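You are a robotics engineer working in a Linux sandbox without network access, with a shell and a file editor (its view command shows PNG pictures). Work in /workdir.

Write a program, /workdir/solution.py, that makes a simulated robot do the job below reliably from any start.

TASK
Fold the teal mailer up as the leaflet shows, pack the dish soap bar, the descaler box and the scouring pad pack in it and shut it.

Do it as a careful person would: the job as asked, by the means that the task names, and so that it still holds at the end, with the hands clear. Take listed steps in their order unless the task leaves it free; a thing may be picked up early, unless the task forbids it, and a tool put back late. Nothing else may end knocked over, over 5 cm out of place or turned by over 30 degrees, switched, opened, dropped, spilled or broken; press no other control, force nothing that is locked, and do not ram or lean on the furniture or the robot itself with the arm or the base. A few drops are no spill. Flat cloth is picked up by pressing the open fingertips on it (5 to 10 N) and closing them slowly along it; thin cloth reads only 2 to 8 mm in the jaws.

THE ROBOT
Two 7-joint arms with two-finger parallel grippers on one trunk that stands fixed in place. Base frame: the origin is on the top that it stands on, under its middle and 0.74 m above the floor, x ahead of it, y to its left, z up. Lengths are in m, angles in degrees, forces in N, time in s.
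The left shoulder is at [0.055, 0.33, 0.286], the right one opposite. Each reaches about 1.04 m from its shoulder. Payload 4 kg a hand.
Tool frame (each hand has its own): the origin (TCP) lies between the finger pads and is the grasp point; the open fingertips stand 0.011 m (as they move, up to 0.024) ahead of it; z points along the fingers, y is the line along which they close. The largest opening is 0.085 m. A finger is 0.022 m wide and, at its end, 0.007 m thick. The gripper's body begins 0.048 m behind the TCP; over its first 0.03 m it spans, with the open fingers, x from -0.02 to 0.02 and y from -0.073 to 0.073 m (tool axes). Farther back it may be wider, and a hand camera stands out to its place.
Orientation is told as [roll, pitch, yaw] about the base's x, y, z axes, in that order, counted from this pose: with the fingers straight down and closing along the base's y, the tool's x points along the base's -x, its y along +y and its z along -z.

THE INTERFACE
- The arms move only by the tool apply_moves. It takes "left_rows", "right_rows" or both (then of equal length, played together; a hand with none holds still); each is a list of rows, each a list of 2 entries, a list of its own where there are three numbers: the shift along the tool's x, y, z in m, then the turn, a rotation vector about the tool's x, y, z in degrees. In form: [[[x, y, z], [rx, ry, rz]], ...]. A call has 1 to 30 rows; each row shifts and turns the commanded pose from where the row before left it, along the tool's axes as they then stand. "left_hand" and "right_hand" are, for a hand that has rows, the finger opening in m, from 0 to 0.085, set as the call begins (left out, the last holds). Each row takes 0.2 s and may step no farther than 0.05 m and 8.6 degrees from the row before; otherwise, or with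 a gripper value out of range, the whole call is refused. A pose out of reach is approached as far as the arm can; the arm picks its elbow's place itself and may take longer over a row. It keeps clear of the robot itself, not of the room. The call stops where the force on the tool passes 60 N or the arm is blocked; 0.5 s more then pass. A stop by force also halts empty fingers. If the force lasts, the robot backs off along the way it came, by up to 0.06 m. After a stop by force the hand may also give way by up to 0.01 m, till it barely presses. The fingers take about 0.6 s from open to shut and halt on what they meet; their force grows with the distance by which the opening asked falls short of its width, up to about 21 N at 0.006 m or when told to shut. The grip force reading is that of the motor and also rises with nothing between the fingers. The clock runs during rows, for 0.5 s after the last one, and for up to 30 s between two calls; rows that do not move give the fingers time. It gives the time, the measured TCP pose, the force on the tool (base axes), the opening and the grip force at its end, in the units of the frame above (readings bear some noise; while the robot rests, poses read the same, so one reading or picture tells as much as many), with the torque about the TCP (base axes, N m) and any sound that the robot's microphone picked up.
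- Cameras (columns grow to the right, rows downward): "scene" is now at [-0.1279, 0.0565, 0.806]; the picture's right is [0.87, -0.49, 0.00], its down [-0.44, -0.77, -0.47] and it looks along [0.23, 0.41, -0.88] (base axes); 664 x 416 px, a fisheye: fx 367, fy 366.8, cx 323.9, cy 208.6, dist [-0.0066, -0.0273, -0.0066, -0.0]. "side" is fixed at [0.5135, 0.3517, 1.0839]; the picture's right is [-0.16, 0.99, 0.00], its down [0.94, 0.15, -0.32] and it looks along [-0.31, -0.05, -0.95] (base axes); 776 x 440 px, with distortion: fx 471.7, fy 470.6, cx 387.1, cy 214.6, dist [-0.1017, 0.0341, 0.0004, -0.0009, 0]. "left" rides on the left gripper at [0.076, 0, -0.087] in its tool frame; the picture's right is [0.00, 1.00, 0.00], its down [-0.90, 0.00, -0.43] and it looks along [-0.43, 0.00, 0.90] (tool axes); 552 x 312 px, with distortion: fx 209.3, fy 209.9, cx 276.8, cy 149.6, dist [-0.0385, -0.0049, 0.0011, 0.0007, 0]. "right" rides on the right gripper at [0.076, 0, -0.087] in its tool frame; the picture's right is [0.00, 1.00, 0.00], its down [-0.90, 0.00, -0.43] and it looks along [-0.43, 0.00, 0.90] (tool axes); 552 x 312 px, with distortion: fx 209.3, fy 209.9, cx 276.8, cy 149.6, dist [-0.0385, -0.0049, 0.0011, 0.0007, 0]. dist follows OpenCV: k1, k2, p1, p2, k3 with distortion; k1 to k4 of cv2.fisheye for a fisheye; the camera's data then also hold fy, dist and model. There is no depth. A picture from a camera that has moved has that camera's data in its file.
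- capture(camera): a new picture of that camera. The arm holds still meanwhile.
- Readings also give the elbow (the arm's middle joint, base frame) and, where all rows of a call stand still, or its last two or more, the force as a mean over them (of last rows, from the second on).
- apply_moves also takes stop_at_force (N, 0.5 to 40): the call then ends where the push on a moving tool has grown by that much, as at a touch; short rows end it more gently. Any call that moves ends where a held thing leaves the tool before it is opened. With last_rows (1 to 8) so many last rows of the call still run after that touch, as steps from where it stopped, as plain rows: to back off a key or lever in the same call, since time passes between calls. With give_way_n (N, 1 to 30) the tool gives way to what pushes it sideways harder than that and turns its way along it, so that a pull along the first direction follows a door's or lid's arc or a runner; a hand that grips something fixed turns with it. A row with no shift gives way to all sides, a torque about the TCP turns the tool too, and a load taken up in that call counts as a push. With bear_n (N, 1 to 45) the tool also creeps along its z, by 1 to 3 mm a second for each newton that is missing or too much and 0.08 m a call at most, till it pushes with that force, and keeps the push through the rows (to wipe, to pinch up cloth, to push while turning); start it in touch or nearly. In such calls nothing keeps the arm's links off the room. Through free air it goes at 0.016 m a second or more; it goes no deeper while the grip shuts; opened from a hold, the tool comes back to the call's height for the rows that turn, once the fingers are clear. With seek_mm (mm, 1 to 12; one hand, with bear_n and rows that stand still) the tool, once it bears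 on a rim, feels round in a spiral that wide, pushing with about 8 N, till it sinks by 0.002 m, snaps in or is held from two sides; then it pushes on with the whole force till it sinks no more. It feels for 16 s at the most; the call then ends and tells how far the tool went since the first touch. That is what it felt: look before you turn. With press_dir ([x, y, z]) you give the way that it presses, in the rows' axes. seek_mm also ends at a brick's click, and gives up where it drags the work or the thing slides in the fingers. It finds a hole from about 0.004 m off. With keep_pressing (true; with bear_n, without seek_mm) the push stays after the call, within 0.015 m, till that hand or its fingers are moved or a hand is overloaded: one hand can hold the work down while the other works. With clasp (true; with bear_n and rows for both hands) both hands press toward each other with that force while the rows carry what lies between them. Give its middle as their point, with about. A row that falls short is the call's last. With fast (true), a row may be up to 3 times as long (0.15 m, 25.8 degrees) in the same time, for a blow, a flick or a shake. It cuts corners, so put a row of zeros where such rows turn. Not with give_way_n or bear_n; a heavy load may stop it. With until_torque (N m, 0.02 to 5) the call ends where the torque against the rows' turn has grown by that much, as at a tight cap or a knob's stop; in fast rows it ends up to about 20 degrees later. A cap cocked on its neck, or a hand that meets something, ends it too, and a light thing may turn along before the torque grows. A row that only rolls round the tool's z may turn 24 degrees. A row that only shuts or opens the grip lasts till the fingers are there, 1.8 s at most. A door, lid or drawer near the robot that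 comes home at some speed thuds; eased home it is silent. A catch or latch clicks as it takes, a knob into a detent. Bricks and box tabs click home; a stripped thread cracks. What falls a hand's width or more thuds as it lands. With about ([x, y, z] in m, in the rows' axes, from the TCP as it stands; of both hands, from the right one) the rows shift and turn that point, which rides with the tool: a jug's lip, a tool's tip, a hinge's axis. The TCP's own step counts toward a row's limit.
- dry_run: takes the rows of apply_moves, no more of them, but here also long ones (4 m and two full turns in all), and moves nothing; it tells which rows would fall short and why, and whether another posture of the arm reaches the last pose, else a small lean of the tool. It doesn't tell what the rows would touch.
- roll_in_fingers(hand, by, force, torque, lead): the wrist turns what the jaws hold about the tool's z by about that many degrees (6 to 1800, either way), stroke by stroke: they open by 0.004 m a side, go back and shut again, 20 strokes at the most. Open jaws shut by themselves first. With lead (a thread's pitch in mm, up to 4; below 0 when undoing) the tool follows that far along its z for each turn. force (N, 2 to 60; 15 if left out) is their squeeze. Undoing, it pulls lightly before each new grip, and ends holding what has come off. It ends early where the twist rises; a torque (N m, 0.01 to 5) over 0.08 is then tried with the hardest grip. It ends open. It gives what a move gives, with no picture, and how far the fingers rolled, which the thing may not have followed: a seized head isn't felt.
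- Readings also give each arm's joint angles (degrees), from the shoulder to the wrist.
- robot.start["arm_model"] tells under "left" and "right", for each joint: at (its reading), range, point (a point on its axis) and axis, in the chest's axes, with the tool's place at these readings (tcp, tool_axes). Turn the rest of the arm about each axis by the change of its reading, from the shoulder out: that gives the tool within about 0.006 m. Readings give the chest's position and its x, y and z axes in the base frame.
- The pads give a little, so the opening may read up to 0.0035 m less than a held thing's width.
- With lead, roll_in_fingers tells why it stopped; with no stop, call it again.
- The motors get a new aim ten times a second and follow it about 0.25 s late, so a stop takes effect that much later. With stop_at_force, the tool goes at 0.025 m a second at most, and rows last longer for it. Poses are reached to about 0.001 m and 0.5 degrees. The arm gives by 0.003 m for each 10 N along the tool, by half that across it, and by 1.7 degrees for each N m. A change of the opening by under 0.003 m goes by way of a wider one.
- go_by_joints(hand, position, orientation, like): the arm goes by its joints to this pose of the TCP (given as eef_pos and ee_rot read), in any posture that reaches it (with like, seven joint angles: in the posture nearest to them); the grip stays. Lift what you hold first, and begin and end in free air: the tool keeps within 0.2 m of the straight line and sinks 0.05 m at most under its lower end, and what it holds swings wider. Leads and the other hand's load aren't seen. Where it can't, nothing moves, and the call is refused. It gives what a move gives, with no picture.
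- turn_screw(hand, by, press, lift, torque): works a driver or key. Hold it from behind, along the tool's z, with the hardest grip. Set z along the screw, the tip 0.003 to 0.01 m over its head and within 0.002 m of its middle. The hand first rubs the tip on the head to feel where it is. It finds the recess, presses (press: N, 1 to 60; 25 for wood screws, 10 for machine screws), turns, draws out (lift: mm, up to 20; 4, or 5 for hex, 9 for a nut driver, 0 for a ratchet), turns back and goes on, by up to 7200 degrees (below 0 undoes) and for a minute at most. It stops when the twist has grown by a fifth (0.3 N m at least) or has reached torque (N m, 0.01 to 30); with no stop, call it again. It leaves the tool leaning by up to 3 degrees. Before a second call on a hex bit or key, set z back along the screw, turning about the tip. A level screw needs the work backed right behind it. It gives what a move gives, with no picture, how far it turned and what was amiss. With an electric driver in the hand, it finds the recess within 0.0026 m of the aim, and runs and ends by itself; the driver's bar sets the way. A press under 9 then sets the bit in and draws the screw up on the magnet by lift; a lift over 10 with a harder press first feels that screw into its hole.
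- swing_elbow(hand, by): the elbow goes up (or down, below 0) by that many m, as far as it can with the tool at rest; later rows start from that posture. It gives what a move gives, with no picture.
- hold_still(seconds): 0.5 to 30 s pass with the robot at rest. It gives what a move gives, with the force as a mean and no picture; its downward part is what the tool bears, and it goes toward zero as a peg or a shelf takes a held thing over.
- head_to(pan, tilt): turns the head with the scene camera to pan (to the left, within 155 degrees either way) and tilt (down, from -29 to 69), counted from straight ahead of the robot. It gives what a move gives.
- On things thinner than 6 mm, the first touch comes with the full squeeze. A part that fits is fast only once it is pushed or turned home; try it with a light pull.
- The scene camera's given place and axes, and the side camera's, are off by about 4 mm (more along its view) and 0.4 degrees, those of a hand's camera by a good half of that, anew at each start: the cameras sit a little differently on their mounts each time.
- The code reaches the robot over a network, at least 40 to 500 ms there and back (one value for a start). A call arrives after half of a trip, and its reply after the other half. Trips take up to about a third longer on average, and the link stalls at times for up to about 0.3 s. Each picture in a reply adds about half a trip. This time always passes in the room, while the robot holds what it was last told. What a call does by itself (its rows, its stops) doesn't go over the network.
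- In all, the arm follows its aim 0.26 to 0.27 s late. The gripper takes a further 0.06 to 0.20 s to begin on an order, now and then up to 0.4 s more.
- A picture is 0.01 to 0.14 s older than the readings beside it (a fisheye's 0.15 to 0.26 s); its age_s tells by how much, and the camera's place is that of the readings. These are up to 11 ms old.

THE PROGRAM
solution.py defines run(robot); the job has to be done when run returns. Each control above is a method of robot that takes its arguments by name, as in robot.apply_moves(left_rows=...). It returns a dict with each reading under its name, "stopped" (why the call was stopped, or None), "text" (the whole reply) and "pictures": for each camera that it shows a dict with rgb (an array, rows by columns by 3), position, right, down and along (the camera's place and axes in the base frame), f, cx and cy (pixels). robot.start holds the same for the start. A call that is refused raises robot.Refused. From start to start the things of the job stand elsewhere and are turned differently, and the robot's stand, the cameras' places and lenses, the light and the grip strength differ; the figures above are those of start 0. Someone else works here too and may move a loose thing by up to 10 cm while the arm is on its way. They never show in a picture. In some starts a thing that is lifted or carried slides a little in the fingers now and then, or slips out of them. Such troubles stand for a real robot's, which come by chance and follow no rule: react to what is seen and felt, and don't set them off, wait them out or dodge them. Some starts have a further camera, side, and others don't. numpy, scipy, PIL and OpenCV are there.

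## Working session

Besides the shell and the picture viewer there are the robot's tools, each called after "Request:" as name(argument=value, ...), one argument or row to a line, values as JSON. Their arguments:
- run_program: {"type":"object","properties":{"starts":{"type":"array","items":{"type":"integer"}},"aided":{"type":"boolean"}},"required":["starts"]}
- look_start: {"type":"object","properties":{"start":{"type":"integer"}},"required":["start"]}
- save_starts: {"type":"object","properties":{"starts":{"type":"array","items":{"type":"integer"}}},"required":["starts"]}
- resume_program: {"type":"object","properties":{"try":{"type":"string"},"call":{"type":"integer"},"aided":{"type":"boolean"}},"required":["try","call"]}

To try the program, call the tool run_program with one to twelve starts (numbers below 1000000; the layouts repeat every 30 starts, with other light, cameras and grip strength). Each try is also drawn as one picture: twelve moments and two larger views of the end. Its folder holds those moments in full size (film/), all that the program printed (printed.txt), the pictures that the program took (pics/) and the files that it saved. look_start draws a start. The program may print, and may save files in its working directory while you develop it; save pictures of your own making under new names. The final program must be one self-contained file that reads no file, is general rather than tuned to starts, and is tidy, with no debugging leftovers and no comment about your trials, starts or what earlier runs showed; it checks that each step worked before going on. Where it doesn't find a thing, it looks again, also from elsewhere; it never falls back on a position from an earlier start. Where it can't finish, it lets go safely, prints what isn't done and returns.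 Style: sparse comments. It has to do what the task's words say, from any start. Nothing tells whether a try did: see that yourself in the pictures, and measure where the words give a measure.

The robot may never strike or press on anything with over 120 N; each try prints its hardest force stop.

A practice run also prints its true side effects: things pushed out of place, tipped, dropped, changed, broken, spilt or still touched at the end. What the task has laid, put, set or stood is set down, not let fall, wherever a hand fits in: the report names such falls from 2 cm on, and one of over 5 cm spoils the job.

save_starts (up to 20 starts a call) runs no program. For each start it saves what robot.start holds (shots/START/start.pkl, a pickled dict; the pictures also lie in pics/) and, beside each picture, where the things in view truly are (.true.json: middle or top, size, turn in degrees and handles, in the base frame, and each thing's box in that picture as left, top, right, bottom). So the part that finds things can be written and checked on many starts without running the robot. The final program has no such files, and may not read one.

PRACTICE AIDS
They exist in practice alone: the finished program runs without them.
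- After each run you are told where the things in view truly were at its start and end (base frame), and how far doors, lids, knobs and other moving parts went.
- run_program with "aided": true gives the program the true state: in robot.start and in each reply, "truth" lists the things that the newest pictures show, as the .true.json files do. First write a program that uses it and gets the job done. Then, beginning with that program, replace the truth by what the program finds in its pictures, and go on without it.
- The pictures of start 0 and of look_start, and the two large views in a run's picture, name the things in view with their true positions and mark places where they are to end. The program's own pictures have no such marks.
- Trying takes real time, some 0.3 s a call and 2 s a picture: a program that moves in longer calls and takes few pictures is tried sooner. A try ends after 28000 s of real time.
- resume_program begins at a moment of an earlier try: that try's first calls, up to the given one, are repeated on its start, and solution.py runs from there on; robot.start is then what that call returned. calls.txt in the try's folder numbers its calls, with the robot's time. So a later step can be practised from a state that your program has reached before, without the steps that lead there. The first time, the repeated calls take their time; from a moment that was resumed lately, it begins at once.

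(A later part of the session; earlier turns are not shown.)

```bash
cd /workdir && ls . dev src runs && cat src/a_core.py
```

```text
.:
dev
pics
runs
shots
solution.py
src
start0
v

dev:
aid.py
cam.py
e1.py
e10.py
e2.py
e3.py
e4.py
e5.py
e6.py
e7.py
e8.py
e9.py
kin.py
lay.py
lib0.py
lib1.py
log
mk
pics.py
summ.py

runs:
003_start3
004_start3
005_start20
006_start20
007_start3
008_start3
009_start3
010_start3
011_start3
012_start3
013_start20
014_start20
015_start20
016_start20
017_start20
018_start20
019_start20
020_start20
021_start20
022_start20
023_start20

src:
a_core.py
"""Folds the teal mailer, packs the three goods into it and shuts it."""
import cv2
import numpy as np
from scipy.optimize import least_squares
from scipy.spatial import cKDTree
from scipy.spatial.transform import Rotation

HANDS = ("left", "right")
UP = np.array([0.0, 0.0, 1.0])
DOWNWARD = np.diag([-1.0, 1.0, -1.0])
TIP = 0.024


class Trouble(Exception):
    """A step could not be done."""


def sin(a):
    return np.sin(np.radians(a))


def cos(a):
    return np.cos(np.radians(a))


def wrap(a):
    return (a + 180) % 360 - 180


def heading(v):
    return np.degrees(np.arctan2(v[..., 1], v[..., 0]))


def norm(v):
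    return np.linalg.norm(v, axis=-1)


def unit(v):
    v = np.asarray(v, float)
    return v / np.maximum(norm(v), 1e-12)[..., None]


def rot(vector):
    return Rotation.from_rotvec(np.asarray(vector, float), degrees=True).as_matrix()


def turn_between(a, b):
    return Rotation.from_matrix(a.T @ b).as_rotvec(degrees=True)


def other(hand):
    return HANDS[hand == "left"]


def attitude(lean_x, lean_y, camera):
    """Tool axes of a hand whose wrist leans by these degrees and whose camera has this heading."""
    zero = np.zeros_like(camera)
    return (rot(np.stack([zero - lean_y, zero + lean_x, zero], -1))
            @ rot(np.stack([zero, zero, camera + 180], -1)) @ DOWNWARD)


def attitude_of(R):
    lean = unit(-R[:2, 2]) * np.degrees(np.arccos(np.clip(-R[2, 2], -1, 1)))
    return np.r_[lean, heading(rot([lean[1], -lean[0], 0]) @ R[:, 0])]


# ---------------------------------------------------------------- the mailer
# Flat blank in mm: u to the right, v towards the lid. name: parent, hinge point, hinge axis, outline.

def blank():
    def band(u, v0, v1):
        return [(-u, v0), (u, v0), (u, v1), (-u, v1)]

    panels = {
        "base": (None, (0, 0), (1, 0), band(93.4, -52.5, 52.5)),
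        "front": ("base", (0, -52.5), (-1, 0), band(90, -125, -52.5)),
        "back": ("base", (0, 52.5), (1, 0), band(90, 52.5, 125)),
        "lid": ("back", (0, 125), (1, 0), band(82, 125, 227)),
        "tuck": ("lid", (0, 227), (1, 0), band(80, 227, 292)),
    }
    ear = [(90, 56), (136.6, 56), (136.6, 107), (113, 121.5), (90, 121.5)]
    halves = {
        "front ear": ("front", 90, [(u, -v) for u, v in ear[::-1]]),
        "back ear": ("back", 90, ear),
        "wing": ("lid", 82, [(82, 128), (120, 143), (144, 172), (144, 198), (120, 218), (82, 225)]),
        "side": ("base", 93.4, [(93.4, -53.5), (166.3, -53.5), (166.3, 53.5), (93.4, 53.5)]),
        "top": ("side", 166.3, [(166.3, -53.5), (173.1, -53.5), (173.1, 53.5), (166.3, 53.5)]),
        "inner": ("top", 173.1, [(173.1, -49), (243, -46.5), (243, 46.5), (173.1, 49)]),
    }
    for s in (1, -1):
        for name, (parent, hinge, outline) in halves.items():
            panels[name, s] = ((parent, s) if parent in halves else parent, (s * hinge, 0), (0, -s),
                               [(s * u, v) for u, v in outline[::s]])
    return panels


def scatter(outline, step=18):
    corners = np.array(outline, np.float32)
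    rim = [a + (b - a) * t for a, b in zip(corners, np.roll(corners, -1, 0))
           for t in np.arange(0, 1, 1 / np.ceil(norm(b - a) / step))]
    (u0, v0), (u1, v1) = corners.min(0), corners.max(0)
    inside = [(u, v) for u in np.arange(u0, u1, step) for v in np.arange(v0, v1, step)
              if cv2.pointPolygonTest(corners, (float(u), float(v)), True) > step / 3]
    return np.array(rim + inside)


PANELS = blank()
SPOTS = {name: scatter(panel[3]) for name, panel in PANELS.items()}


class Mailer:
    """Where the mailer lies and how far each crease is bent."""

    def __init__(self, x, y, yaw, folds=None):
        self.place = np.array([x, y, yaw], float)
        self.folds = dict.fromkeys(PANELS, 0.0) | (folds or {})
        self.axes = rot([0, 0, yaw])

    def bent(self, folds):
        return Mailer(*self.place, self.folds | folds)

    def moved(self, place):
        return Mailer(*place, self.folds)

    def at(self, u, v, z):
        return np.r_[self.place[:2], 0] + self.axes @ [u, v, z] / 1000

    def local(self, point):
        return (point - self.at(0, 0, 0)) @ self.axes * 1000

    def pose(self, point, lean=(0, 0), camera=0, by=(0, 0, TIP)):
        """The hand pose that puts the tool's point `by` on a point of the mailer's frame."""
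        R = self.axes @ attitude(*lean, float(camera))
        return self.at(*point) - R @ by, R

    def poke(self, point, normal, lean, camera):
        """The pose in which the shut fingertips touch a face with this outward normal."""
        p, R = self.pose(point, lean, camera)
        normal = self.axes @ normal
        return p + normal * (np.abs(normal @ R[:, :2]) @ [0.011, 0.0065]), R

    def frames(self):
        frames = {None: (self.axes, self.at(0, 0, 1.5))}
        for name, (parent, hinge, axis, _) in PANELS.items():
            R, origin = frames[parent]
            bend, hinge = rot(np.r_[axis, 0] * self.folds[name]), np.r_[hinge, 0] / 1000
            frames[name] = R @ bend, origin + R @ (hinge - bend @ hinge)
        return frames

    def cloud(self, names=PANELS, above=0.008):
        frames = self.frames()
        points = np.vstack([frames[n][1] + SPOTS[n] / 1000 @ frames[n][0][:, :2].T for n in names])
        return points[points[:, 2] > above]


# ---------------------------------------------------------------- the robot's shape, as spheres

SHOULDER = {"left": np.array([0.055, 0.33, 0.286]), "right": np.array([0.055, -0.33, 0.286])}
UPPER_ARM, FOREARM = 0.421, 0.314
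HAND = np.array([[0, 0, 0.014, 0.011], [0, 0, -0.008, 0.014], [0, 0.015, -0.035, 0.02], [0, -0.015, -0.035, 0.02],
                 [0, 0.045, -0.07, 0.026], [0, -0.045, -0.07, 0.026], [0, 0, -0.085, 0.04], [0.078, 0, -0.1, 0.034],
                 [0.05, 0, -0.18, 0.04]] + [[0, 0, -z, 0.047] for z in (0.12, 0.17, 0.22, 0.27, 0.31)])
RADII = np.r_[HAND[:, 3], [0.05] * 9]
MAST = np.array([[0, 0, z, 0.05] for z in (0, 0.04, 0.08)] + [[0, 0, 0.82, 0.13]]
                + [[-0.02, 0, z, 0.04] for z in np.arange(0.12, 0.75, 0.05)])
STAND = {h: np.array([[*SHOULDER[h][:2], z, 0.048] for z in np.arange(0, 0.3, 0.045)]) for h in HANDS}


def clearance(centres, spheres):
    """For each pose, the gap between the arm's spheres and other spheres."""
    flat = centres.reshape(-1, 3)
    square = (flat ** 2).sum(1)[:, None] - 2 * flat @ spheres[:, :3].T + (spheres[:, :3] ** 2).sum(1)
    gaps = (np.sqrt(np.maximum(square, 0)) - spheres[:, 3]).min(1).reshape(centres.shape[:2])
    return (gaps - RADII[:centres.shape[1]]).min(1)


def clearance_to_points(centres, points, first=0):
    if not len(points):
        return np.ones(len(centres))
    return (cKDTree(points).query(centres[:, first:])[0] - RADII[first:]).min(1)


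def arm_shape(hand, poses):
    """Sphere centres of the arm in each pose, and how much room (m) it has to its limits there."""
    p, R = (np.array(part) for part in zip(*poses))
    grip = p[:, None] + np.einsum("nij,kj->nki", R, HAND[:, :3])
    wrist, shoulder = grip[:, -1], SHOULDER[hand]
    reach, along = norm(wrist - shoulder), unit(wrist - shoulder)
    a = np.clip((reach ** 2 + UPPER_ARM ** 2 - FOREARM ** 2) / (2 * reach), -0.42, 0.42)[:, None]
    elbow = shoulder + a * along + np.sqrt(UPPER_ARM ** 2 - a ** 2) * unit(UP - along * along[:, 2:])
    bend = np.degrees(np.arccos(np.clip((unit(wrist - elbow) * R[:, :, 2]).sum(1), -1, 1)))
    links = ([wrist + (elbow - wrist) * t for t in (0.2, 0.4, 0.6, 0.8, 1)]
             + [elbow + (shoulder - elbow) * t for t in (0.15, 0.3, 0.45, 0.6)])
    centres = np.concatenate([grip, np.stack(links, 1)], 1)
    room = np.min([reach - 0.25, 0.725 - reach, (115 - bend) * 0.003, clearance(grip, STAND[hand]),
                   clearance(centres, np.vstack([MAST, STAND[other(hand)]])),
                   (grip[:, 4:, 2] - HAND[4:, 3]).min(1) + 0.01], 0)
    return centres, room


def arm_spheres(hand, poses):
    centres = arm_shape(hand, poses)[0]
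    return np.c_[centres.reshape(-1, 3), np.tile(RADII, len(centres))]


def between(a, b, step, angle):
    turn = turn_between(a[1], b[1])
    n = int(np.ceil(max(norm(b[0] - a[0]) / step, norm(turn) / angle, 1)))
    return [(a[0] + (b[0] - a[0]) * t, a[1] @ rot(turn * t)) for t in np.arange(1, n + 1) / n]


def flight(hand, stations):
    """Poses through these stations; the wrist rolls the way that keeps it off its end stop."""
    states = []
    for p, R in stations:
        *lean, camera = attitude_of(R)
        outward = heading(p - 0.31 * R[:, 2] - SHOULDER[hand])
        states.append(np.r_[p, lean, outward + wrap(camera - outward)])
    path = []
    for a, b in zip(states, states[1:]):
        d = b - a
        n = int(np.ceil(max(norm(d[:3]) / 0.035, (norm(d[3:5]) + abs(d[5])) / 8, 1)))
        path += [a + d * t for t in np.arange(1, n + 1) / n]
    path = np.array(path)
    return list(zip(path[:, :3], attitude(*path[:, 3:].T)))


class Arms:
    """Moves the two arms by absolute poses."""

    def __init__(self, robot):
        self.robot, self.reading = robot, robot.start
        self.aim = {h: self.pose(h) for h in HANDS}

    def pose(self, hand):
        R = Rotation.from_euler("xyz", self.reading[hand + "_ee_rot"], degrees=True).as_matrix()
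        return np.array(self.reading[hand + "_eef_pos"]), R @ DOWNWARD

    def force(self, hand):
        return np.array(self.reading.get(hand + "_mean force", self.reading[hand + "_wrist_force"]))

    def opening(self, hand):
        return self.reading[hand + "_gripper_width"]

    def play(self, paths, grips=None, **options):
        """Plays one pose a row for each hand given. Tells whether it ran to the end."""
        count = max(map(len, paths.values()))
        rows = {}
        for hand, path in paths.items():
            path = [self.aim[hand]] + list(path) + [path[-1]] * (count - len(path))
            rows[hand] = [[(a[1].T @ (b[0] - a[0])).tolist(), turn_between(a[1], b[1]).tolist()]
                          for a, b in zip(path, path[1:])]
            self.aim[hand] = path[-1]
        grips = {hand + "_hand": float(g) for hand, g in (grips or {}).items() if g is not None}
        for i in range(0, count, 30):
            self.reading = self.robot.apply_moves(
                **{hand + "_rows": r[i:i + 30] for hand, r in rows.items()}, **grips, **options)
            grips = {}
            if self.reading["stopped"]:
                break
        stopped = self.reading["stopped"]
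        for hand in paths:
            if stopped or "bear_n" in options:
                self.aim[hand] = self.pose(hand)
            elif norm(self.pose(hand)[0] - self.aim[hand][0]) > 0.015:
                self.aim[hand] = self.pose(hand)
                raise Trouble(f"the {hand} arm fell short of its aim")
        if stopped and ("limit" in stopped or "blocked" in stopped):
            raise Trouble(stopped)
        return not stopped

    def follow(self, hand, stations, step=0.012, angle=6, grip=None, **options):
        stations = [self.aim[hand]] + list(stations)
        path = [pose for a, b in zip(stations, stations[1:]) for pose in between(a, b, step, angle)]
        return self.play({hand: path}, {hand: grip}, **options)

    def shift(self, hand, by, step=0.012, **options):
        p, R = self.aim[hand]
        return self.follow(hand, [(p + by, R)], step, **options)

    def wait(self, hand, rows=4, grip=None, **options):
        return self.play({hand: [self.aim[hand]] * rows}, {hand: grip}, **options)

    def feel(self, hand, by, force=3, step=0.001):
        """Tells whether the hand touched something on this way."""
        return not self.shift(hand, by, step, stop_at_force=force)

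    def travel(self, hand, goal, points, grip=None):
        """Goes to a pose round the other arm, the mast and these points."""
        start = self.aim[hand]
        neighbour = arm_spheres(other(hand), [self.aim[other(hand)]])
        rng = np.random.default_rng(0)

        def gaps(poses):
            centres, room = arm_shape(hand, poses)
            return np.stack([room + 0.008, clearance(centres, neighbour), clearance_to_points(centres, points),
                             centres[:, 0, 2] - 0.03], 1)

        def away(pose, far):
            back = unit(UP * rng.random() - pose[1][:, 2] * rng.random() + rng.normal(0, far, 3))
            return pose[0] + back * rng.uniform(0.03, 0.1 + far), pose[1]

        ends = np.minimum(gaps([start, goal]) - 0.003, 0.02)
        best = None
        for attempt in range(300):
            far = min(attempt / 300, 0.25)
            stations = [start, away(start, far), away(goal, far), goal] if attempt else [start, goal]
            if attempt > 8 and rng.random() < 0.75:
                halfway = flight(hand, [start, goal])
                p, R = halfway[int(len(halfway) * rng.random())]
                p = np.r_[p[:2] + rng.normal([0.04, 0], 0.04 + far / 3), rng.uniform(0.12, 0.36)]
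                stations.insert(2, (p, attitude(*(attitude_of(R) * [rng.random(), rng.random(), 1]))))
            path = flight(hand, stations)
            p = np.array([pose[0] for pose in path])
            wanted = np.minimum(np.minimum(ends[0] + 0.15 * norm(p - start[0])[:, None],
                                           ends[1] + 0.15 * norm(p - goal[0])[:, None]), 0.02)
            lack = max((wanted - gaps(path)).max(), 0)
            cost = len(path) + 5000 * lack
            if best is None or cost < best[0]:
                best = cost, lack, path
            if best[1] < 0.002 and (attempt == 0 or attempt > 12):
                break
        _, lack, path = best
        if lack > 0.022:
            raise Trouble(f"no free way for the {hand} arm")
        last = ([start] + path)[-2]
        landing = [(goal[0] + (last[0] - goal[0]) * t, goal[1]) for t in (0.4, 0.12, 0)]
        if not self.play({hand: path[:-1] + landing}, {hand: grip}):
            raise Trouble(self.reading["stopped"])
```

```bash
cd /workdir && cat dev/aid.py dev/e10.py dev/mk dev/log dev/pics.py
```

```text
import builtins, time
def print(*a):
    with open('log.txt','a') as f: builtins.print(*a,file=f)
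NAMES={'front wall':'front','back wall':'back','lid':'lid','tuck flap':'tuck'}
for s_,w_ in((1,'right'),(-1,'left')):
    for a_,b_ in(('front ear',)*2,('back ear',)*2,('lid wing','wing'),('outer wall','side'),('wall top','top'),('inner wall','inner')): NAMES[w_+' '+a_]=(b_,s_)
short=lambda n:n[:2] if isinstance(n,str) else ''.join(w[0] for w in n[0].split())+'+-'[n[1]<0]
class Spy:
    def __init__(s,r):
        s._r=r;s.start=r.start;s.Refused=r.Refused;s.T={};s.fresh=set();s.note(r.start);s.n=0
    def note(s,o):
        t=o.get('truth') or [];t=t['things'] if isinstance(t,dict) else t
        s.fresh={x['name'] for x in t};s.T.update({x['name']:x for x in t})
    def __getattr__(s,k):
        def f(**kw):
            o=getattr(s._r,k)(**kw);s.note(o);s.n+=1
            for l in o['text'].split('\n'):
                if k!='capture' and not l.startswith(('left_','right_','time_s','chest','head','stops so far','left joints','right joints')) and 'as at a touch' not in l and not('stop_at_force' in kw and l.startswith('stopped')):print('   >>',l[:150])
            return o
        return f
    def mailer(s):
        m=s.T['teal mailer'];return Mailer(*m['centre'][:2],m['yaw'],{n:s.T['teal mailer '+k]['now'] for k,n in NAMES.items() if 'teal mailer '+k in s.T})
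def show(A,tag,*cams):
    r=A.robot;fresh=set(r.fresh)
    for c in cams: r.capture(camera=c);fresh|=r.fresh
    if 'teal mailer' not in r.T: return print(tag,A.reading['time_s'])
    m=r.mailer();t=r.T['teal mailer'];f=lambda h:','.join(f'{x:.1f}' for x in m.axes.T@A.force(h))
    now={short(n):round(m.folds[n]) for k,n in NAMES.items() if 'teal mailer '+k in fresh}
    ch=' '.join(f'{k}={v}' for k,v in now.items() if abs(v-show.old.get(k,0))>1 or (cams and abs(v)>2))
    show.old.update({k:v for k,v in now.items() if abs(v-show.old.get(k,0))>1})
    print(tag,f"#{r.n} t{A.reading['time_s']:.0f} L{f('left')} R{f('right')} M{m.place[0]*1e3:.0f},{m.place[1]*1e3:.0f},{m.place[2]:.0f}"+(f" tilt{t['tilt']}" if t['tilt'] else ''),ch)
    return m
show.old={}
def holder(A,h,points,spheres,cloud):
    c=[(P,l,az,psi) for P in points for l,az in [(0,0)]+[(l,az) for l in (15,30,45) for az in range(0,360,30)] for psi in range(0,360,45)]
    P,l,az,psi=(np.array(x,float) for x in zip(*c));R=attitude(l*cos(az),l*sin(az),psi);poses=list(zip(P-R[:,:,2]*TIP,R))
    C,room=arm_shape(h,poses)
    sc=np.min([room,clearance(C,spheres),clearance_to_points(C,cloud)+0.01,room*0+0.035],0)-l*0.0003
    i=sc.argmax();print('holder',h,round(sc[i],3),np.round(P[i],3),l[i],az[i],psi[i]);return poses[i]
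def hold(A,h,pose,m,n=30):
    A.travel(h,(pose[0]+UP*0.008,pose[1]),m.cloud(),0);A.wait(h,10,bear_n=n,keep_pressing=True,press_dir=list(pose[1].T@-UP))
def earpose(m,su,sv,be,r=35,z=22):
    wall=m.folds['back' if sv>0 else 'front'];wall=np.interp(be,[0,40,90,150],[wall,86,86,70])
    n=np.array([su*sin(be),sv*cos(be),0]);l=np.interp(be,[70,130],[45,20]) if sv>0 else 15
    return m.poke(np.array([su*(90+r*cos(be)),sv*(52.5+z*cos(wall)/sin(wall)-r*sin(be)),z])+1.5*n,n,l*n[:2],90-(70 if sv>0 else 90)*su)
def ear(A,h,m,su,sv,top=150):
    E=lambda *a:earpose(m,su,sv,*a)
    A.travel(h,E(-35,45),m.cloud(),0)
    for a0,a1 in((-30,50),(50,90),(90,120),(120,top)):
        A.follow(h,[E(a) for a in range(a0,a1+1,10)],0.02,8);show(A,f'ear {a1}')
    A.wait(h,10);show(A,'dwell');A.follow(h,[E(a) for a in range(top,70,-15)],0.02,8);A.shift(h,UP*0.05);return show(A,'rel','side',h)
def run(robot):
    A=Arms(Spy(robot));m=show(A,'start','side','scene')
    A.travel('left',m.pose((-200,30,100),(0,0),180),m.cloud())
    S=arm_spheres('left',[earpose(m,-1,sv,a) for sv in(1,-1) for a in range(-30,151,30)])
    for sv in (1,-1):print(np.round(arm_shape('left',[earpose(m,-1,sv,a) for a in range(-30,151,30)])[1],3))
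    hold(A,'right',holder(A,'right',[m.at(u,v,3) for u in(30,60) for v in(-15,15)],S,m.cloud()),m);m=show(A,'held','side')
    m=ear(A,'left',m,-1,1);m=ear(A,'left',m,-1,-1)
    A.travel('left',m.pose((-160,0,120),(0,0),180),m.cloud());show(A,'end','scene','left')
#!/bin/bash
cd /workdir; cat src/a_core.py dev/aid.py dev/$1.py > solution.py
#!/bin/bash
d=$(ls -d /workdir/runs/* | sort -V | tail -${1:-1} | head -1); echo $d $(tail -1 $d/calls.txt | cut -c1-30); cut -c1-220 $d/log.txt | head -${2:-50}
import sys,os; sys.path.insert(0,'/workdir/dev')
from cam import *
# usage: pics.py run cols scale [names or slice]
runs=sorted(glob.glob('/workdir/runs/*'),key=lambda d:int(os.path.basename(d).split('_')[0]))
r=sys.argv[1];d=runs[int(r)] if r.startswith('-') else [x for x in runs if int(os.path.basename(x).split('_')[0])==int(r)][0]
fs=[f for f in sorted(glob.glob(d+'/pics/*.png')) if not os.path.basename(f).startswith('000')]
print(d,' '.join(f'{i}:'+os.path.basename(f)[:-4] for i,f in enumerate(fs)) if len(sys.argv)<5 else len(fs))
if len(sys.argv)>4:
    sel=[]
    for a in sys.argv[4:]:
        sel+= eval(f'fs[{a}]') if ':' in a else [f for f in fs if a in os.path.basename(f)] if a.isalpha() else [fs[int(a)]]
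else: sel=fs
ims=[]
for f in sel:
    im=cv2.imread(f)[...,::-1];k=float(sys.argv[3])*552/im.shape[1]
    im=cv2.resize(im,None,fx=k,fy=k,interpolation=cv2.INTER_CUBIC if k>1 else cv2.INTER_AREA)
    im=(255*(im/255.)**0.7).astype(np.uint8)
    cv2.putText(im,f'{fs.index(f)}:'+os.path.basename(f)[:-4],(3,14),0,0.5,(255,255,0),1);ims.append(im)
save('a.png',grid(ims,int(sys.argv[2])))
```

```bash
cd /workdir && cat dev/lib1.py dev/e6.py dev/e8.py dev/e9.py; cat dev/kin.py
```

```text
SH={'left':np.array([0.055,0.33,0.286]),'right':np.array([0.055,-0.33,0.286])}
wrap=lambda a:(a+180)%360-180
def split(R):
    a=-R[:,2];ax=np.cross([0,0,1],a);t=ax/max(np.linalg.norm(ax),1e-9)*np.degrees(np.arccos(np.clip(a[2],-1,1)))
    x=rot(t).T@R[:,0];return t,np.degrees(np.arctan2(x[1],x[0]))
def join(t,psi): return rot(t)@rot([0,0,psi+180])@R0
def travel(b,h,p,R,z=0.13,grip=None):
    p0,Ra=b.cmd[h];p=np.array(p,float);path=[]
    def seg(a,c,f):
        n=int(np.ceil(max(np.linalg.norm(c-a)/0.045,f(None)/8,1)))
        path.extend((a+(c-a)*t,f(t)) for t in np.arange(1,n+1)/n)
    az=lambda p,R:np.degrees(np.arctan2(*(p-0.31*R[:,2]-SH[h])[1::-1]))
    t0,s0=split(Ra);t1,s1=split(R);a0,a1=az(p0,Ra),az(p,R)
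    s0=a0+wrap(s0-a0);s1=a1+wrap(s1-a1)
    A=np.r_[p0[:2],max(z,p0[2])];B=np.r_[p[:2],max(z,p[2])]
    seg(p0,A,lambda t:0 if t is None else Ra)
    seg(A,B,lambda t:abs(s1-s0)+np.linalg.norm(t1-t0) if t is None else join(t0+(t1-t0)*t,s0+(s1-s0)*t))
    b.play({h:path});path=[]
    n=int(np.linalg.norm(p-B)/0.02)+2;path=[(p+(B-p)*(1-t)**2,R) for t in np.arange(1,n+1)/n]
    b.play({h:path},{} if grip is None else {h:grip})
def line(b,h,pts,step=0.01,ang=5,**kw):
    path=[];p0,Ra=b.cmd[h]
    for p,R in pts:
        rv=Rot.from_matrix(Ra.T@R).as_rotvec(degrees=True);n=int(np.ceil(max(np.linalg.norm(p-p0)/step,np.linalg.norm(rv)/ang,1)))
        path+=[(p0+(p-p0)*t,Ra@rot(rv*t)) for t in np.arange(1,n+1)/n];p0,Ra=p,R
    b.play({h:path},**kw)
def hold(b,h,P,R,n=25,z=0.13):
    travel(b,h,*tip(P+[0,0,0.02],R),z=z,grip=0);press(b,h,n)
def look(b,tag,cam='side'):
    b.show(tag,cam);b.last=dict(b.last,truth=b.lastcap['truth']);return mailer(b)
sin=lambda a:np.sin(np.radians(a))
cos=lambda a:np.cos(np.radians(a))
HAND=np.array([[0,0,.014,.011],[0,0,-.008,.014],[0,.015,-.035,.02],[0,-.015,-.035,.02],[0,.045,-.07,.026],[0,-.045,-.07,.026],[0,0,-.085,.04],[.078,0,-.1,.034],[.05,0,-.18,.04]]+[[0,0,-z,.047] for z in (.12,.17,.22,.27,.31)])
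MAST=np.array([[0,0,z,.05] for z in (0,.04,.08)]+[[-.02,0,z,.04] for z in np.arange(.12,.75,.05)]+[[0,0,.82,.13]])
def stand(h): return np.array([[*SH[h][:2],z,.048] for z in np.arange(0,.3,.045)])
def gap(A,B): return (np.linalg.norm(A[:,None,:3]-B[None,:,:3],axis=2)-A[:,None,3]-B[None,:,3]).min()
def body(h,p,R):
    S=HAND.copy();S[:,:3]=p+S[:,:3]@R.T;w=S[-1,:3];d=w-SH[h];n=np.linalg.norm(d);d=d/n
    a=np.clip((n*n+.421**2-.314**2)/(2*n),-.42,.42);e=SH[h]+a*d+np.sqrt(.421**2-a*a)*unit([0,0,1]-d*d[2])
    q6=np.degrees(np.arccos(np.clip(unit(w-e)@R[:,2],-1,1)))
    arm=np.array([[*(w+(e-w)*t),.048] for t in (.2,.4,.6,.8,1)]+[[*(e+(SH[h]-e)*t),.05] for t in (.15,.3,.45,.6)])
    S2=np.vstack([S,arm])
    return S2,min(n-.25,.725-n,(114-q6)*.003,gap(S2,np.vstack([MAST,stand(other(h))])),gap(S,stand(h)),(S[4:,2]-S[4:,3]).min()+.01)
other=lambda h:'left' if h=='right' else 'right'
def sweep(h,path):
    o=[body(h,*path[i]) for i in np.unique(np.linspace(0,len(path)-1,10).astype(int))]
    return np.vstack([x[0] for x in o]),min(x[1] for x in o)
def holder(h,pts,obst):
    best=None
    for P in pts:
        for l,az in [(0,0)]+[(l,az) for l in (15,30,45) for az in range(0,360,30)]:
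            for psi in range(0,360,45):
                R=join([-l*sin(az),l*cos(az),0],psi);S,m=body(h,*tip(P,R))
                if m<0:continue
                sc=min(m,gap(S[2:],obst),0.035)-l*0.0003
                if best is None or sc>best[0]:best=(sc,P,R,(l,az,psi))
    print('holder',h,round(best[0],3),np.round(best[1],3),best[3]);return best[1:3]
def flap(W,pts,hinge,axis,angles):
    "spheres swept by card points (u,v) turning about a hinge"
    return np.array([[*W(*(np.r_[hinge,1.5]+rot(np.array(axis)*a)@np.r_[np.subtract(q,hinge),0])),0] for q in pts for a in angles])
def grab(b,h,W,Q,u=-35,cam=1):
    R=lean(Q,0,0,[cam,0,0]);travel(b,h,W(u,-55,100),R,grip=0.04);b.go(h,W(u,-52.5,50),step=0.015);still(b,h,4,grips={h:0})
def slide(b,h,W,x,y,da):
    p,R=b.cmd[h];c=W(0,0,0);n=int(max(abs(da)/5,15))
    b.play({h:[(c+(np.array([x,y,0])-c)*t+rot([0,0,da*t])@(p-c),rot([0,0,da*t])@R) for t in np.arange(1,n+1)/n]})
def letgo(b,h): still(b,h,3,grips={h:0.03});b.sync(h);b.go(h,b.cmd[h][0]+[0,0,0.07])
def run(robot):
    b=Bot(robot);W,Q=mailer(b)
    RR=lean(Q,0,0,[0,-1,0]);d=0
    F=lambda v,z,u=0:(W(u,v,z)-RR@[-0.011,0,0.024]+d,RR)
    up=lambda:[F(-124,0),F(-123.5,2),F(-122.5,6),F(-121,12)]+[F(-52.5-72.5*cos(a)-1.5*sin(a),58*sin(a)) for a in range(25,91,8)]
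    A=lambda a:F(-52.5-58*cos(a)-1.5*sin(a),1.5+58*sin(a)-1.5*cos(a))
    F=lambda v,z,u=25:(W(u,v,z)-RR@[-0.011,0,0.024]+d,RR)
    S,m=sweep('right',up()+[A(120),A(140)]);print(m)
    hold(b,'left',*holder('left',[W(u,v,3) for u in (75,120,150) for v in (0,35)],np.vstack([S,flap(W,[(u,-125) for u in range(-136,137,17)],(0,-52.5),(-1,0,0),(90,115,140))])),30);W,Q=mailer(b)
    travel(b,'right',*F(-130,8),grip=0)
    print(touch(b,'right',dist=0.009)[0]);p0=touch(b,'right',Q[:,1],4)[0];b.show('edge')
    d=p0-F(-125,0)[0];print(np.round(d*1000,1))
    b.play({'right':up()});b.show('a89')
    for a1 in (125,135,140):
        b.play({'right':[A(a) for a in np.linspace(95,a1,8)]+[A(a1)]*2});b.show(f'a{a1}')
        b.play({'right':[A(a) for a in np.linspace(a1,70,8)]});b.show('rel')
    look(b,'end')
def run(robot):
    b=Bot(robot);W,Q=mailer(b)
    travel(b,'left',[0.35,0.25,0.2],rpy([0,0,180]))
    grab(b,'right',W,Q,35,-1);slide(b,'right',W,0.26,-0.12,181);letgo(b,'right');travel(b,'right',[0.45,-0.3,0.2],rpy([0,0,180]));W,Q=look(b,'moved');d=0
    def F(v,z,l=0,u=-40): R=lean(Q,0,l,[0,1,0]);return W(u,v,z)-R@[-0.011,0,0.024]+d,R
    A=lambda a:F(52.5+58*cos(a)+1.5*sin(a),1.5+58*sin(a)-1.5*cos(a),np.interp(a,[60,120],[42,20]))
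    up=lambda:[F(291,0),F(290.5,2),F(289.5,6),F(288,12),F(285,24,3),F(281,38,9),F(272,62,16),F(258,88,23),F(238,113,30),F(208,140,37),F(178,155,42),F(150,125,42),F(115,85,42)]
    S,m=sweep('right',up()+[A(90),A(120),A(145)]);print(m)
    card=flap(W,[(u,v) for u in (-1,1) for u,v in ((u*136,60),(u*136,107),(u*144,172),(u*144,198),(u*80,292))],(0,52.5),(1,0,0),(90,105,120,135,150))
    hold(b,'left',*holder('left',[W(u,v,3) for u in (-155,) for v in (-30,0,30)],np.vstack([S,card])),30);W,Q=look(b,'held')
    travel(b,'right',*F(298,8),grip=0)
    touch(b,'right',dist=0.009);p0=touch(b,'right',-Q[:,1],2)[0];b.show('edge')
    d=p0-F(292,0)[0];print(np.round(d*1000,1))
    b.play({'right':up()[:9]});b.show('mid','side');line(b,'right',up()[9:]+[A(a) for a in (60,70,80,90)],0.045,8);W,Q=look(b,'up');d=0
    for a1 in (148,):
        b.play({'right':[A(a) for a in np.linspace(95,a1,10)]+[A(a1)]*15});b.show(f'a{a1}','side');b.cap('left')
        b.play({'right':[A(a) for a in np.linspace(a1,60,12)]});b.show('rel','left')
    look(b,'end')
def run(robot):
    b=Bot(robot);W,Q=mailer(b);d=0
    w=0.06
    def F(v,z,l=35,u=-62): R=lean(Q,0,l,[1,0,0]);return W(u,v,z)-R@[0,-w/2,0.019]+d,R
    travel(b,'right',*F(305,8),grip=w)
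    touch(b,'right',dist=0.028);line(b,'right',[F(286,-20),F(278,0),F(268,45),F(262,60)]);b.show('mid','right');still(b,'right',4,grips={'right':0});b.show('shut','right');print(b.last['right_gripper_width'])
    def A(a,r,l=0): return tip(W(-62,52.5+r*cos(a),1.5+r*sin(a)),lean(Q,0,l,[1,0,0]))
    line(b,'right',[A(a,190,min(30,90-a)) for a in range(25,91,5)],0.03);still(b,'right',4);W,Q=look(b,'up')
    p=touch(b,'right',[0,0,1],3,0.04)[0];r=(p[2]-TIP)*1000-1.5;print(r);still(b,'right',5);b.show('taut')
    for a in (100,110,120,130,140):
        line(b,'right',[A(a-5,r+1,(95-a)*.4),A(a,r+1,(90-a)*.4)],0.02);still(b,'right',10);b.show(f'a{a}')
    b.cap('side')
    line(b,'right',[A(a,r-1,(90-a)*.4) for a in range(135,89,-5)],0.02);still(b,'right',10);b.show('a90')
    letgo(b,'right');b.show('rel');b.last=robot.hold_still(seconds=20);look(b,'end')
class Arm:
    def __init__(s,start,h):
        m=start['arm_model'][h];c=np.array(start['chest position'])
        s.at=np.array(m['at']);s.lo,s.hi=np.array(m['range']).T
        s.pt=np.array(m['point'])+c;s.ax=np.array([unit(a) for a in m['axis']])
        s.tcp=np.array(m['tcp'])+c;s.R=Rot.from_matrix(np.array(m['tool_axes']).T).as_matrix()
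    def fk(s,q):
        Rs=Rot.from_rotvec(s.ax*np.radians(np.asarray(q)-s.at)[:,None]).as_matrix()
        R=np.eye(3);t=np.zeros(3);P=np.empty((7,3));A=np.empty((7,3))
        for i in range(7):
            P[i]=R@s.pt[i]+t;A[i]=R@s.ax[i];R=R@Rs[i];t=P[i]-R@s.pt[i]
        return R@s.tcp+t,R@s.R,P,A
    def ik(s,p,R,q,up=0.3,n=40):
        q=np.array(q,float)
        for i in range(n):
            t,Rt,P,A=s.fk(q)
            e=np.r_[p-t,0.3*Rot.from_matrix(R@Rt.T).as_rotvec()]
            J=np.vstack([np.cross(A,t-P).T,0.3*A.T]);Ji=J.T@np.linalg.inv(J@J.T+1e-4*np.eye(6))
            d=Ji@e
            if i<n-6:
                g=np.zeros(7);g[:3]=np.cross(A[:3],P[3]-P[:3])[:,2]*up*3
                d+=g-Ji@(J@g)
            d=np.degrees(d);q=np.clip(q+d*min(1,25/np.abs(d).max()),s.lo+1,s.hi-1)
        return q,np.linalg.norm(e)
    def best(s,p,R):
        rng=np.random.default_rng(0);out=[]
        for k in range(14):
            q,e=s.ik(p,R,[rng.uniform(-90,90),25,0,100,rng.uniform(-120,120),60,rng.uniform(-170,170)])
            if e<1e-3 and q[1]>-30:out.append((np.sum((np.abs(q[[0,2,4,6]])/175)**4)+(q[5]<0)*2,list(q)))
        return min(out)[1] if out else None
def via(b,h,p,R):
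    q=Arm(b.r.start,h).best(p,R);ok=b.joints(h,p,R,q);assert ok
```

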